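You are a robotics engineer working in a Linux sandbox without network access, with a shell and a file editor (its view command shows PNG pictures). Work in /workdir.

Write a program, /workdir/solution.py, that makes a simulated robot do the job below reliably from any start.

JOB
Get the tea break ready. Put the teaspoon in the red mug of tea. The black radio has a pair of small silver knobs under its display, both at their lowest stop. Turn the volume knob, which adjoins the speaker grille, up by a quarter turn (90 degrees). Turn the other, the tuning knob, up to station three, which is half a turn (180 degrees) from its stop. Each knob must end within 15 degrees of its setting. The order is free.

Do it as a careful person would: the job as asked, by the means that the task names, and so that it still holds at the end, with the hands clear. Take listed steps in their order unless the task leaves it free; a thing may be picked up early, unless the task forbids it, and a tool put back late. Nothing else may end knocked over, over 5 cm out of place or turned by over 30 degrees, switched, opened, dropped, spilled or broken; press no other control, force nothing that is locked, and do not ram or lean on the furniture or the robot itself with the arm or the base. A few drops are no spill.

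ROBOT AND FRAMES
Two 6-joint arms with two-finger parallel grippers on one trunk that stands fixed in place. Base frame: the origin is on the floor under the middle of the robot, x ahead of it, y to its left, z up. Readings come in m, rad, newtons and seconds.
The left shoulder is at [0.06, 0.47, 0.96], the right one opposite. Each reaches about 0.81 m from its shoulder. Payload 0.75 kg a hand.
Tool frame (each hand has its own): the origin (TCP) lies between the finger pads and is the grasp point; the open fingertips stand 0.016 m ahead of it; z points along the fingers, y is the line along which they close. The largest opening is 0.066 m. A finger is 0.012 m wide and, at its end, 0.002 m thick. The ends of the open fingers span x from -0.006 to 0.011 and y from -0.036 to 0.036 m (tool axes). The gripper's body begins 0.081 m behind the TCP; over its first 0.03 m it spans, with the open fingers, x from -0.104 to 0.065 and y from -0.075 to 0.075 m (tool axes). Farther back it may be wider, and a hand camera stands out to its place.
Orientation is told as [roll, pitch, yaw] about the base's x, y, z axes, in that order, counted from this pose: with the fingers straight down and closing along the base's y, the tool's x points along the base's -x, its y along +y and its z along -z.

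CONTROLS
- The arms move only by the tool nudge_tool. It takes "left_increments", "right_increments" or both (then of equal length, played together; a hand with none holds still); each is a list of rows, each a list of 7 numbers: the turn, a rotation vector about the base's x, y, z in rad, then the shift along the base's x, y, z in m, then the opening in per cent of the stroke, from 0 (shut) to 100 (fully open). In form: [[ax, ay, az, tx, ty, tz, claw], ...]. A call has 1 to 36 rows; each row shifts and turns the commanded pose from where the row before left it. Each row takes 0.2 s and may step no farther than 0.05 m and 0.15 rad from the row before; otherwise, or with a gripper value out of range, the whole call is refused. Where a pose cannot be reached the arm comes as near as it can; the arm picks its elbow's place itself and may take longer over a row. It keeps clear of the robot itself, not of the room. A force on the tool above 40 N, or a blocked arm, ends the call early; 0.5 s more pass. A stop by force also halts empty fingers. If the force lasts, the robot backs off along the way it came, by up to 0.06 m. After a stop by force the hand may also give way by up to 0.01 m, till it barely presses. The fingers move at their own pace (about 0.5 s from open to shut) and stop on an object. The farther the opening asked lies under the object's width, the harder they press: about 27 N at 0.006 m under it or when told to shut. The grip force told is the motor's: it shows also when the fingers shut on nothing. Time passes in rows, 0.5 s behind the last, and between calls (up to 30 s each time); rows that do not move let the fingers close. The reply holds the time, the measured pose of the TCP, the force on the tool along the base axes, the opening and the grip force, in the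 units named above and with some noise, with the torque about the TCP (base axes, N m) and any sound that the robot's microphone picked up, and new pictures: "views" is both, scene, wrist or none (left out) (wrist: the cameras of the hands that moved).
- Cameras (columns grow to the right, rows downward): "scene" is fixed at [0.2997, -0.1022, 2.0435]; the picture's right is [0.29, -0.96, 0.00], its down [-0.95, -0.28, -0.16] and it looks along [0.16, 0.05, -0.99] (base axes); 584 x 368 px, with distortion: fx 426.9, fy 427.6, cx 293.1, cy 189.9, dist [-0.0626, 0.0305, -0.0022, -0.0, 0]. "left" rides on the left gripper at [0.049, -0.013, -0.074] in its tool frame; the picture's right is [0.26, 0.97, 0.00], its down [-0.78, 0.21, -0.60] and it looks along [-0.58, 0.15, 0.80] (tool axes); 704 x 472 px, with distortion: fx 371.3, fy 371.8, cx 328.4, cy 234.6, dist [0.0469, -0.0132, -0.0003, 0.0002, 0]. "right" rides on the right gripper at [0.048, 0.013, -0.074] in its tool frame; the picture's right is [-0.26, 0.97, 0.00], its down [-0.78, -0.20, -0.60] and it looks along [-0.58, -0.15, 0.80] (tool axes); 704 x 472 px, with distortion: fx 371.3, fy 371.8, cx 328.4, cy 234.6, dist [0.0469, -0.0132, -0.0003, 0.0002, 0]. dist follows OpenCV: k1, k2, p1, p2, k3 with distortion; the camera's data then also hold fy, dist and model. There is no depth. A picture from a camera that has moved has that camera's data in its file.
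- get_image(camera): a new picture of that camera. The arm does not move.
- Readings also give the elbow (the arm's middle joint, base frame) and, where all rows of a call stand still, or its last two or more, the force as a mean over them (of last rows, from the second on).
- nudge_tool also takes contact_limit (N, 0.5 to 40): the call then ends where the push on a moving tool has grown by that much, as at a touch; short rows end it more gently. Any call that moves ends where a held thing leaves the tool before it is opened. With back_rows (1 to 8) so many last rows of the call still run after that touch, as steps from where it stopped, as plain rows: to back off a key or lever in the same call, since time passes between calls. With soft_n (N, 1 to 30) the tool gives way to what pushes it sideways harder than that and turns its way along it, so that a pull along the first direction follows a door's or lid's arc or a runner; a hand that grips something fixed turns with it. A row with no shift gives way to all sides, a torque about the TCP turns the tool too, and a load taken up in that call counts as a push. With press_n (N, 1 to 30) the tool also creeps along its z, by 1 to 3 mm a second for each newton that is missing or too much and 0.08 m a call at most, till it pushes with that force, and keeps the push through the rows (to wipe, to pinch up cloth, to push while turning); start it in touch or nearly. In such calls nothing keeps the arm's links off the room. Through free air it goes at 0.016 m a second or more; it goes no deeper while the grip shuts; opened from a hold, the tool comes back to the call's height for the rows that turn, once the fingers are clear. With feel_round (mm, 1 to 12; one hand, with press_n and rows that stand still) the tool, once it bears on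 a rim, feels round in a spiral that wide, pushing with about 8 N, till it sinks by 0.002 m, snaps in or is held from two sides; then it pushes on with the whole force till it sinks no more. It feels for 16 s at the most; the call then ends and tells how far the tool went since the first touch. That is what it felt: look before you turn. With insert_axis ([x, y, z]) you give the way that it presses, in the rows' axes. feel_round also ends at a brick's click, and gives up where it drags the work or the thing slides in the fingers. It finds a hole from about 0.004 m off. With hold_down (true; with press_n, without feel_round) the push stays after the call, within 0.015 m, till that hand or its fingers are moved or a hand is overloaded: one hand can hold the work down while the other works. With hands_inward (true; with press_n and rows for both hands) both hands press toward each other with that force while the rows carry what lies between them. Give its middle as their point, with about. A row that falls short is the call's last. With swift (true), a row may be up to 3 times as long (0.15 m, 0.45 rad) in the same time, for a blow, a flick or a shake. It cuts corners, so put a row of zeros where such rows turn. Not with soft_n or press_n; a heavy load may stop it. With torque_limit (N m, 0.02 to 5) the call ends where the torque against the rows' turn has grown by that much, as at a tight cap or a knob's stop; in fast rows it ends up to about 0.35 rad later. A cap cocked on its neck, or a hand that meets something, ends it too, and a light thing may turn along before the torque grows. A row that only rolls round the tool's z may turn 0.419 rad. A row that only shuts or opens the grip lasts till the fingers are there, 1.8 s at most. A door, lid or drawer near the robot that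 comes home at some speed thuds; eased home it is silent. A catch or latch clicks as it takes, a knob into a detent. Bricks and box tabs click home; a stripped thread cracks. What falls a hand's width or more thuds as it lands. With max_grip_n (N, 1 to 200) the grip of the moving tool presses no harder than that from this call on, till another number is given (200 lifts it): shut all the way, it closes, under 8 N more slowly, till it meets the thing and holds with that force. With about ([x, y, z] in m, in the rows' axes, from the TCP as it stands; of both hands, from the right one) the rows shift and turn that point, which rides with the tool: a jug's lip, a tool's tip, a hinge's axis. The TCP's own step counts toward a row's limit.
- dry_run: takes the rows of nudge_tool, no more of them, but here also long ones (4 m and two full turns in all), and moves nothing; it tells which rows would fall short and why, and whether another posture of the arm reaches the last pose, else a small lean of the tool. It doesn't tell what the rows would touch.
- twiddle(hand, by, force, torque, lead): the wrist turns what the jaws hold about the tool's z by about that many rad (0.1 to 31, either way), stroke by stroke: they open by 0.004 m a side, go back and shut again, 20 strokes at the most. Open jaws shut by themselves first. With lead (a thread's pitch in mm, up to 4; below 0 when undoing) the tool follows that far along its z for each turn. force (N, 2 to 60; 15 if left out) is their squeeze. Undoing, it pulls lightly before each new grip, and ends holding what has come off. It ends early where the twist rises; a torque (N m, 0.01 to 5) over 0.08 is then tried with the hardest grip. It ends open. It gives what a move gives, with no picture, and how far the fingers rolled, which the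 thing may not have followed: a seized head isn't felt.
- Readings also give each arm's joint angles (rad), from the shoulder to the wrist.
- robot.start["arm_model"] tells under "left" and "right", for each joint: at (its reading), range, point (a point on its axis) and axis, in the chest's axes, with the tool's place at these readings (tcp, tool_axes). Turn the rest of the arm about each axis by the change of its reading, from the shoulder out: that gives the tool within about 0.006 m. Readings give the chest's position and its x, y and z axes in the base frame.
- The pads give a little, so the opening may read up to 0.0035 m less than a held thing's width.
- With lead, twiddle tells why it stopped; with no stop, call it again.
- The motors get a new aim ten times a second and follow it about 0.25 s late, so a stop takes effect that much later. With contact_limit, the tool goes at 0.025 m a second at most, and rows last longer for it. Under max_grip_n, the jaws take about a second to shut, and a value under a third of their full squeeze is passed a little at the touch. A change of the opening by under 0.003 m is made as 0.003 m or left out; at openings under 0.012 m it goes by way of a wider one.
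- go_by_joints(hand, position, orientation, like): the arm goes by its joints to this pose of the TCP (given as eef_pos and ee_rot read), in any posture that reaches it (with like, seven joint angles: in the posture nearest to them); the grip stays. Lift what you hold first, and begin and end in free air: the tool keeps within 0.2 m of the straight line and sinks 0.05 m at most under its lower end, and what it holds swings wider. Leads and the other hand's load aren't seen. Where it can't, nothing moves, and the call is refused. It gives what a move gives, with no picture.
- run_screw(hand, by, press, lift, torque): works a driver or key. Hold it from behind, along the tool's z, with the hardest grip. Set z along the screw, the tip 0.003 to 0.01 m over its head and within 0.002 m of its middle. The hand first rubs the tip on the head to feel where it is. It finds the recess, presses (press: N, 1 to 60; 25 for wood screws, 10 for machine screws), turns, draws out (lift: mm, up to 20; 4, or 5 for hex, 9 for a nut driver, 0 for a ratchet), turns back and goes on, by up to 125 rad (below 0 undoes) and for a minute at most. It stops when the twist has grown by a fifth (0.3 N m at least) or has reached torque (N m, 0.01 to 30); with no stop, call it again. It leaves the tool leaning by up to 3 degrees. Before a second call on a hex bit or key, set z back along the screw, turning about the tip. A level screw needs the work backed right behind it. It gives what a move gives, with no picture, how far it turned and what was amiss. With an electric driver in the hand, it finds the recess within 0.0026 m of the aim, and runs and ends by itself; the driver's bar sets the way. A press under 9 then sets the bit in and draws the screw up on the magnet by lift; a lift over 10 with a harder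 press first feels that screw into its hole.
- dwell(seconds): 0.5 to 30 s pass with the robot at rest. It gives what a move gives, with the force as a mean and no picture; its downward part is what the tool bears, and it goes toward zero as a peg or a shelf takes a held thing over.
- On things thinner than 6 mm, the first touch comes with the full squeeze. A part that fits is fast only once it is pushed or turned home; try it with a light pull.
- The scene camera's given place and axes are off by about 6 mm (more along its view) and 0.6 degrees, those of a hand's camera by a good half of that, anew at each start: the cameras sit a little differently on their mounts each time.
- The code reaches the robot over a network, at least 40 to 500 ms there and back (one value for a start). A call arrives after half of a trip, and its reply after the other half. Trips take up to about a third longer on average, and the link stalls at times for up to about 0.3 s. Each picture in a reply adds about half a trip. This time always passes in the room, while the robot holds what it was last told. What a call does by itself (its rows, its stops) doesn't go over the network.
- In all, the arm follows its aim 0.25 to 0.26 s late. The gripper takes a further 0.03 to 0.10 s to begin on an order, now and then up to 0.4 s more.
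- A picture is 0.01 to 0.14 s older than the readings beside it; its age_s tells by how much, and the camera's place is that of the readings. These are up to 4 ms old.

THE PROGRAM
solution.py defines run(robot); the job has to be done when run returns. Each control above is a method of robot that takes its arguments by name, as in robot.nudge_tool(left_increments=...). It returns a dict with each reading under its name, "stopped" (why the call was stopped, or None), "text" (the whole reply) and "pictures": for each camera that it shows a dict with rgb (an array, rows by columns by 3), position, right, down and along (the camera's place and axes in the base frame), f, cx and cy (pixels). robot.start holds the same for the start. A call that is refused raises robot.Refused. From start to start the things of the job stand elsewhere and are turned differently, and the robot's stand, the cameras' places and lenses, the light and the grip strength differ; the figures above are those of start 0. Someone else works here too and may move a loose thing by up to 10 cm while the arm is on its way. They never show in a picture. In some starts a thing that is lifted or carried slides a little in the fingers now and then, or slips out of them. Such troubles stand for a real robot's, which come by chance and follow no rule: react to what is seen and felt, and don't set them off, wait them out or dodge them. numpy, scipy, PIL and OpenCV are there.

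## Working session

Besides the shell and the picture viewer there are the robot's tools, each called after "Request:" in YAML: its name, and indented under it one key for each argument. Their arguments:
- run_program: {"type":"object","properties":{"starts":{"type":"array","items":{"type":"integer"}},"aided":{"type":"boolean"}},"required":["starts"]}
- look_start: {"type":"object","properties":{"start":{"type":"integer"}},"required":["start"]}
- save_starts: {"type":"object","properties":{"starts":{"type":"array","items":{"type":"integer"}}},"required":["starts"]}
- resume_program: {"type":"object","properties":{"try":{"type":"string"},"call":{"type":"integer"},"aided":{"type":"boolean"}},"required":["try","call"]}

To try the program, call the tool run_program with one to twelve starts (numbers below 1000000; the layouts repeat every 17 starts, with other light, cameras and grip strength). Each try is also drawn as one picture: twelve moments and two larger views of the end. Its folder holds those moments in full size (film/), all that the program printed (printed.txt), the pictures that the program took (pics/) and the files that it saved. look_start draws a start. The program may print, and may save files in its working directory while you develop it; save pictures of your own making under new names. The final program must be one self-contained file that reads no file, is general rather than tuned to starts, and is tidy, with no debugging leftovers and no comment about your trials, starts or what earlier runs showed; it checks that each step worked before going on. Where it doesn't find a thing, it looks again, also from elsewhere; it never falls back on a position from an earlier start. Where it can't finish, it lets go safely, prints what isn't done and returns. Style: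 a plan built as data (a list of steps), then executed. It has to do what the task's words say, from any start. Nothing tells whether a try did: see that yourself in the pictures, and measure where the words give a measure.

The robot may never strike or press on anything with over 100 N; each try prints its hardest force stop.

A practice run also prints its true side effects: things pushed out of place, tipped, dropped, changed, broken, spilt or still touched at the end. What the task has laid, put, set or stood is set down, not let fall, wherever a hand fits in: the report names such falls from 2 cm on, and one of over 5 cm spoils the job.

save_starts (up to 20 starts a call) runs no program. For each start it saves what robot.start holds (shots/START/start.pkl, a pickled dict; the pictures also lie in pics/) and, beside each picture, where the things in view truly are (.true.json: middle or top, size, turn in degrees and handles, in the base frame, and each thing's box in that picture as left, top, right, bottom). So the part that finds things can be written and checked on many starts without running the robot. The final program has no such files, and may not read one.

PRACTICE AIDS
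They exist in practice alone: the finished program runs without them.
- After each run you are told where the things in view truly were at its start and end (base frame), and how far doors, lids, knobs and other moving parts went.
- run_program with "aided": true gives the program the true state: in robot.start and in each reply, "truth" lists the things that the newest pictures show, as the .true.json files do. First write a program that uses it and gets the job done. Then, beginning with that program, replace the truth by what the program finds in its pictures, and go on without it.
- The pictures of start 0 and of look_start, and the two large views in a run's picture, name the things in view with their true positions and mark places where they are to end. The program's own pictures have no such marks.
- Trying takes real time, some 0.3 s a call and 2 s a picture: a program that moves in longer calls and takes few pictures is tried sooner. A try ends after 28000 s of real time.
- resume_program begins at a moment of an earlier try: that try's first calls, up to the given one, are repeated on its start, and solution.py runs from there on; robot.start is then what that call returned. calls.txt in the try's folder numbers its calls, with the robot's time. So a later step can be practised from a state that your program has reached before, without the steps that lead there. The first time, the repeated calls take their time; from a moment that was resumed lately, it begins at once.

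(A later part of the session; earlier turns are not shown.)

View /workdir/v/a.png

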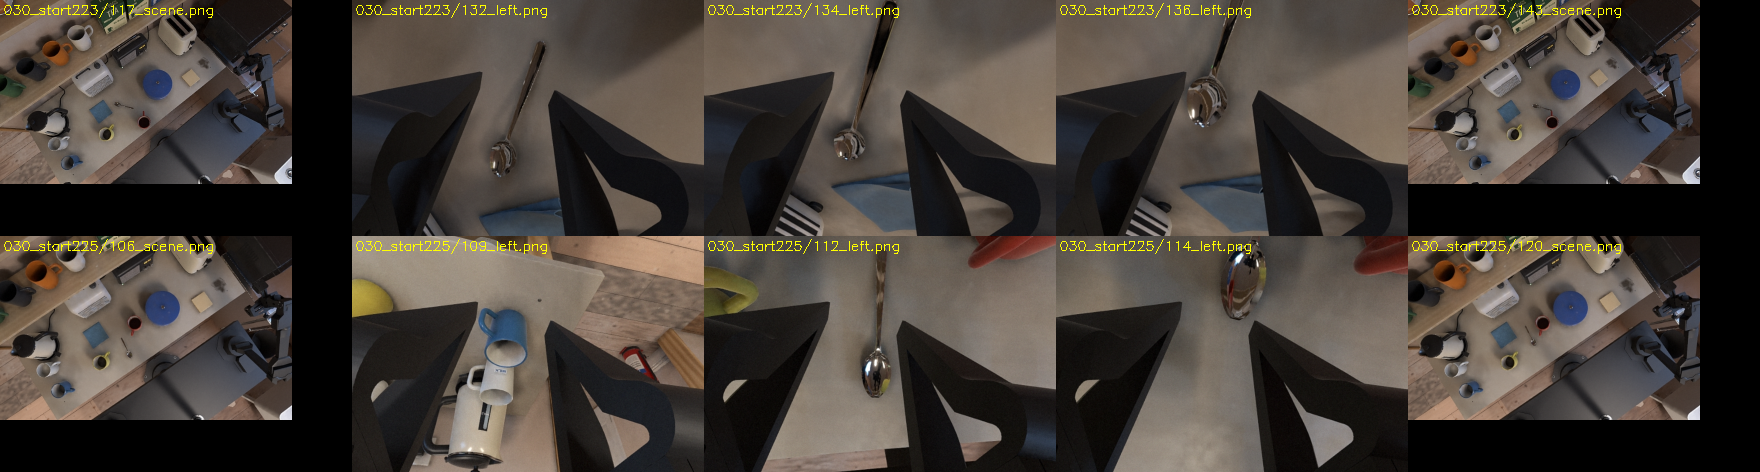

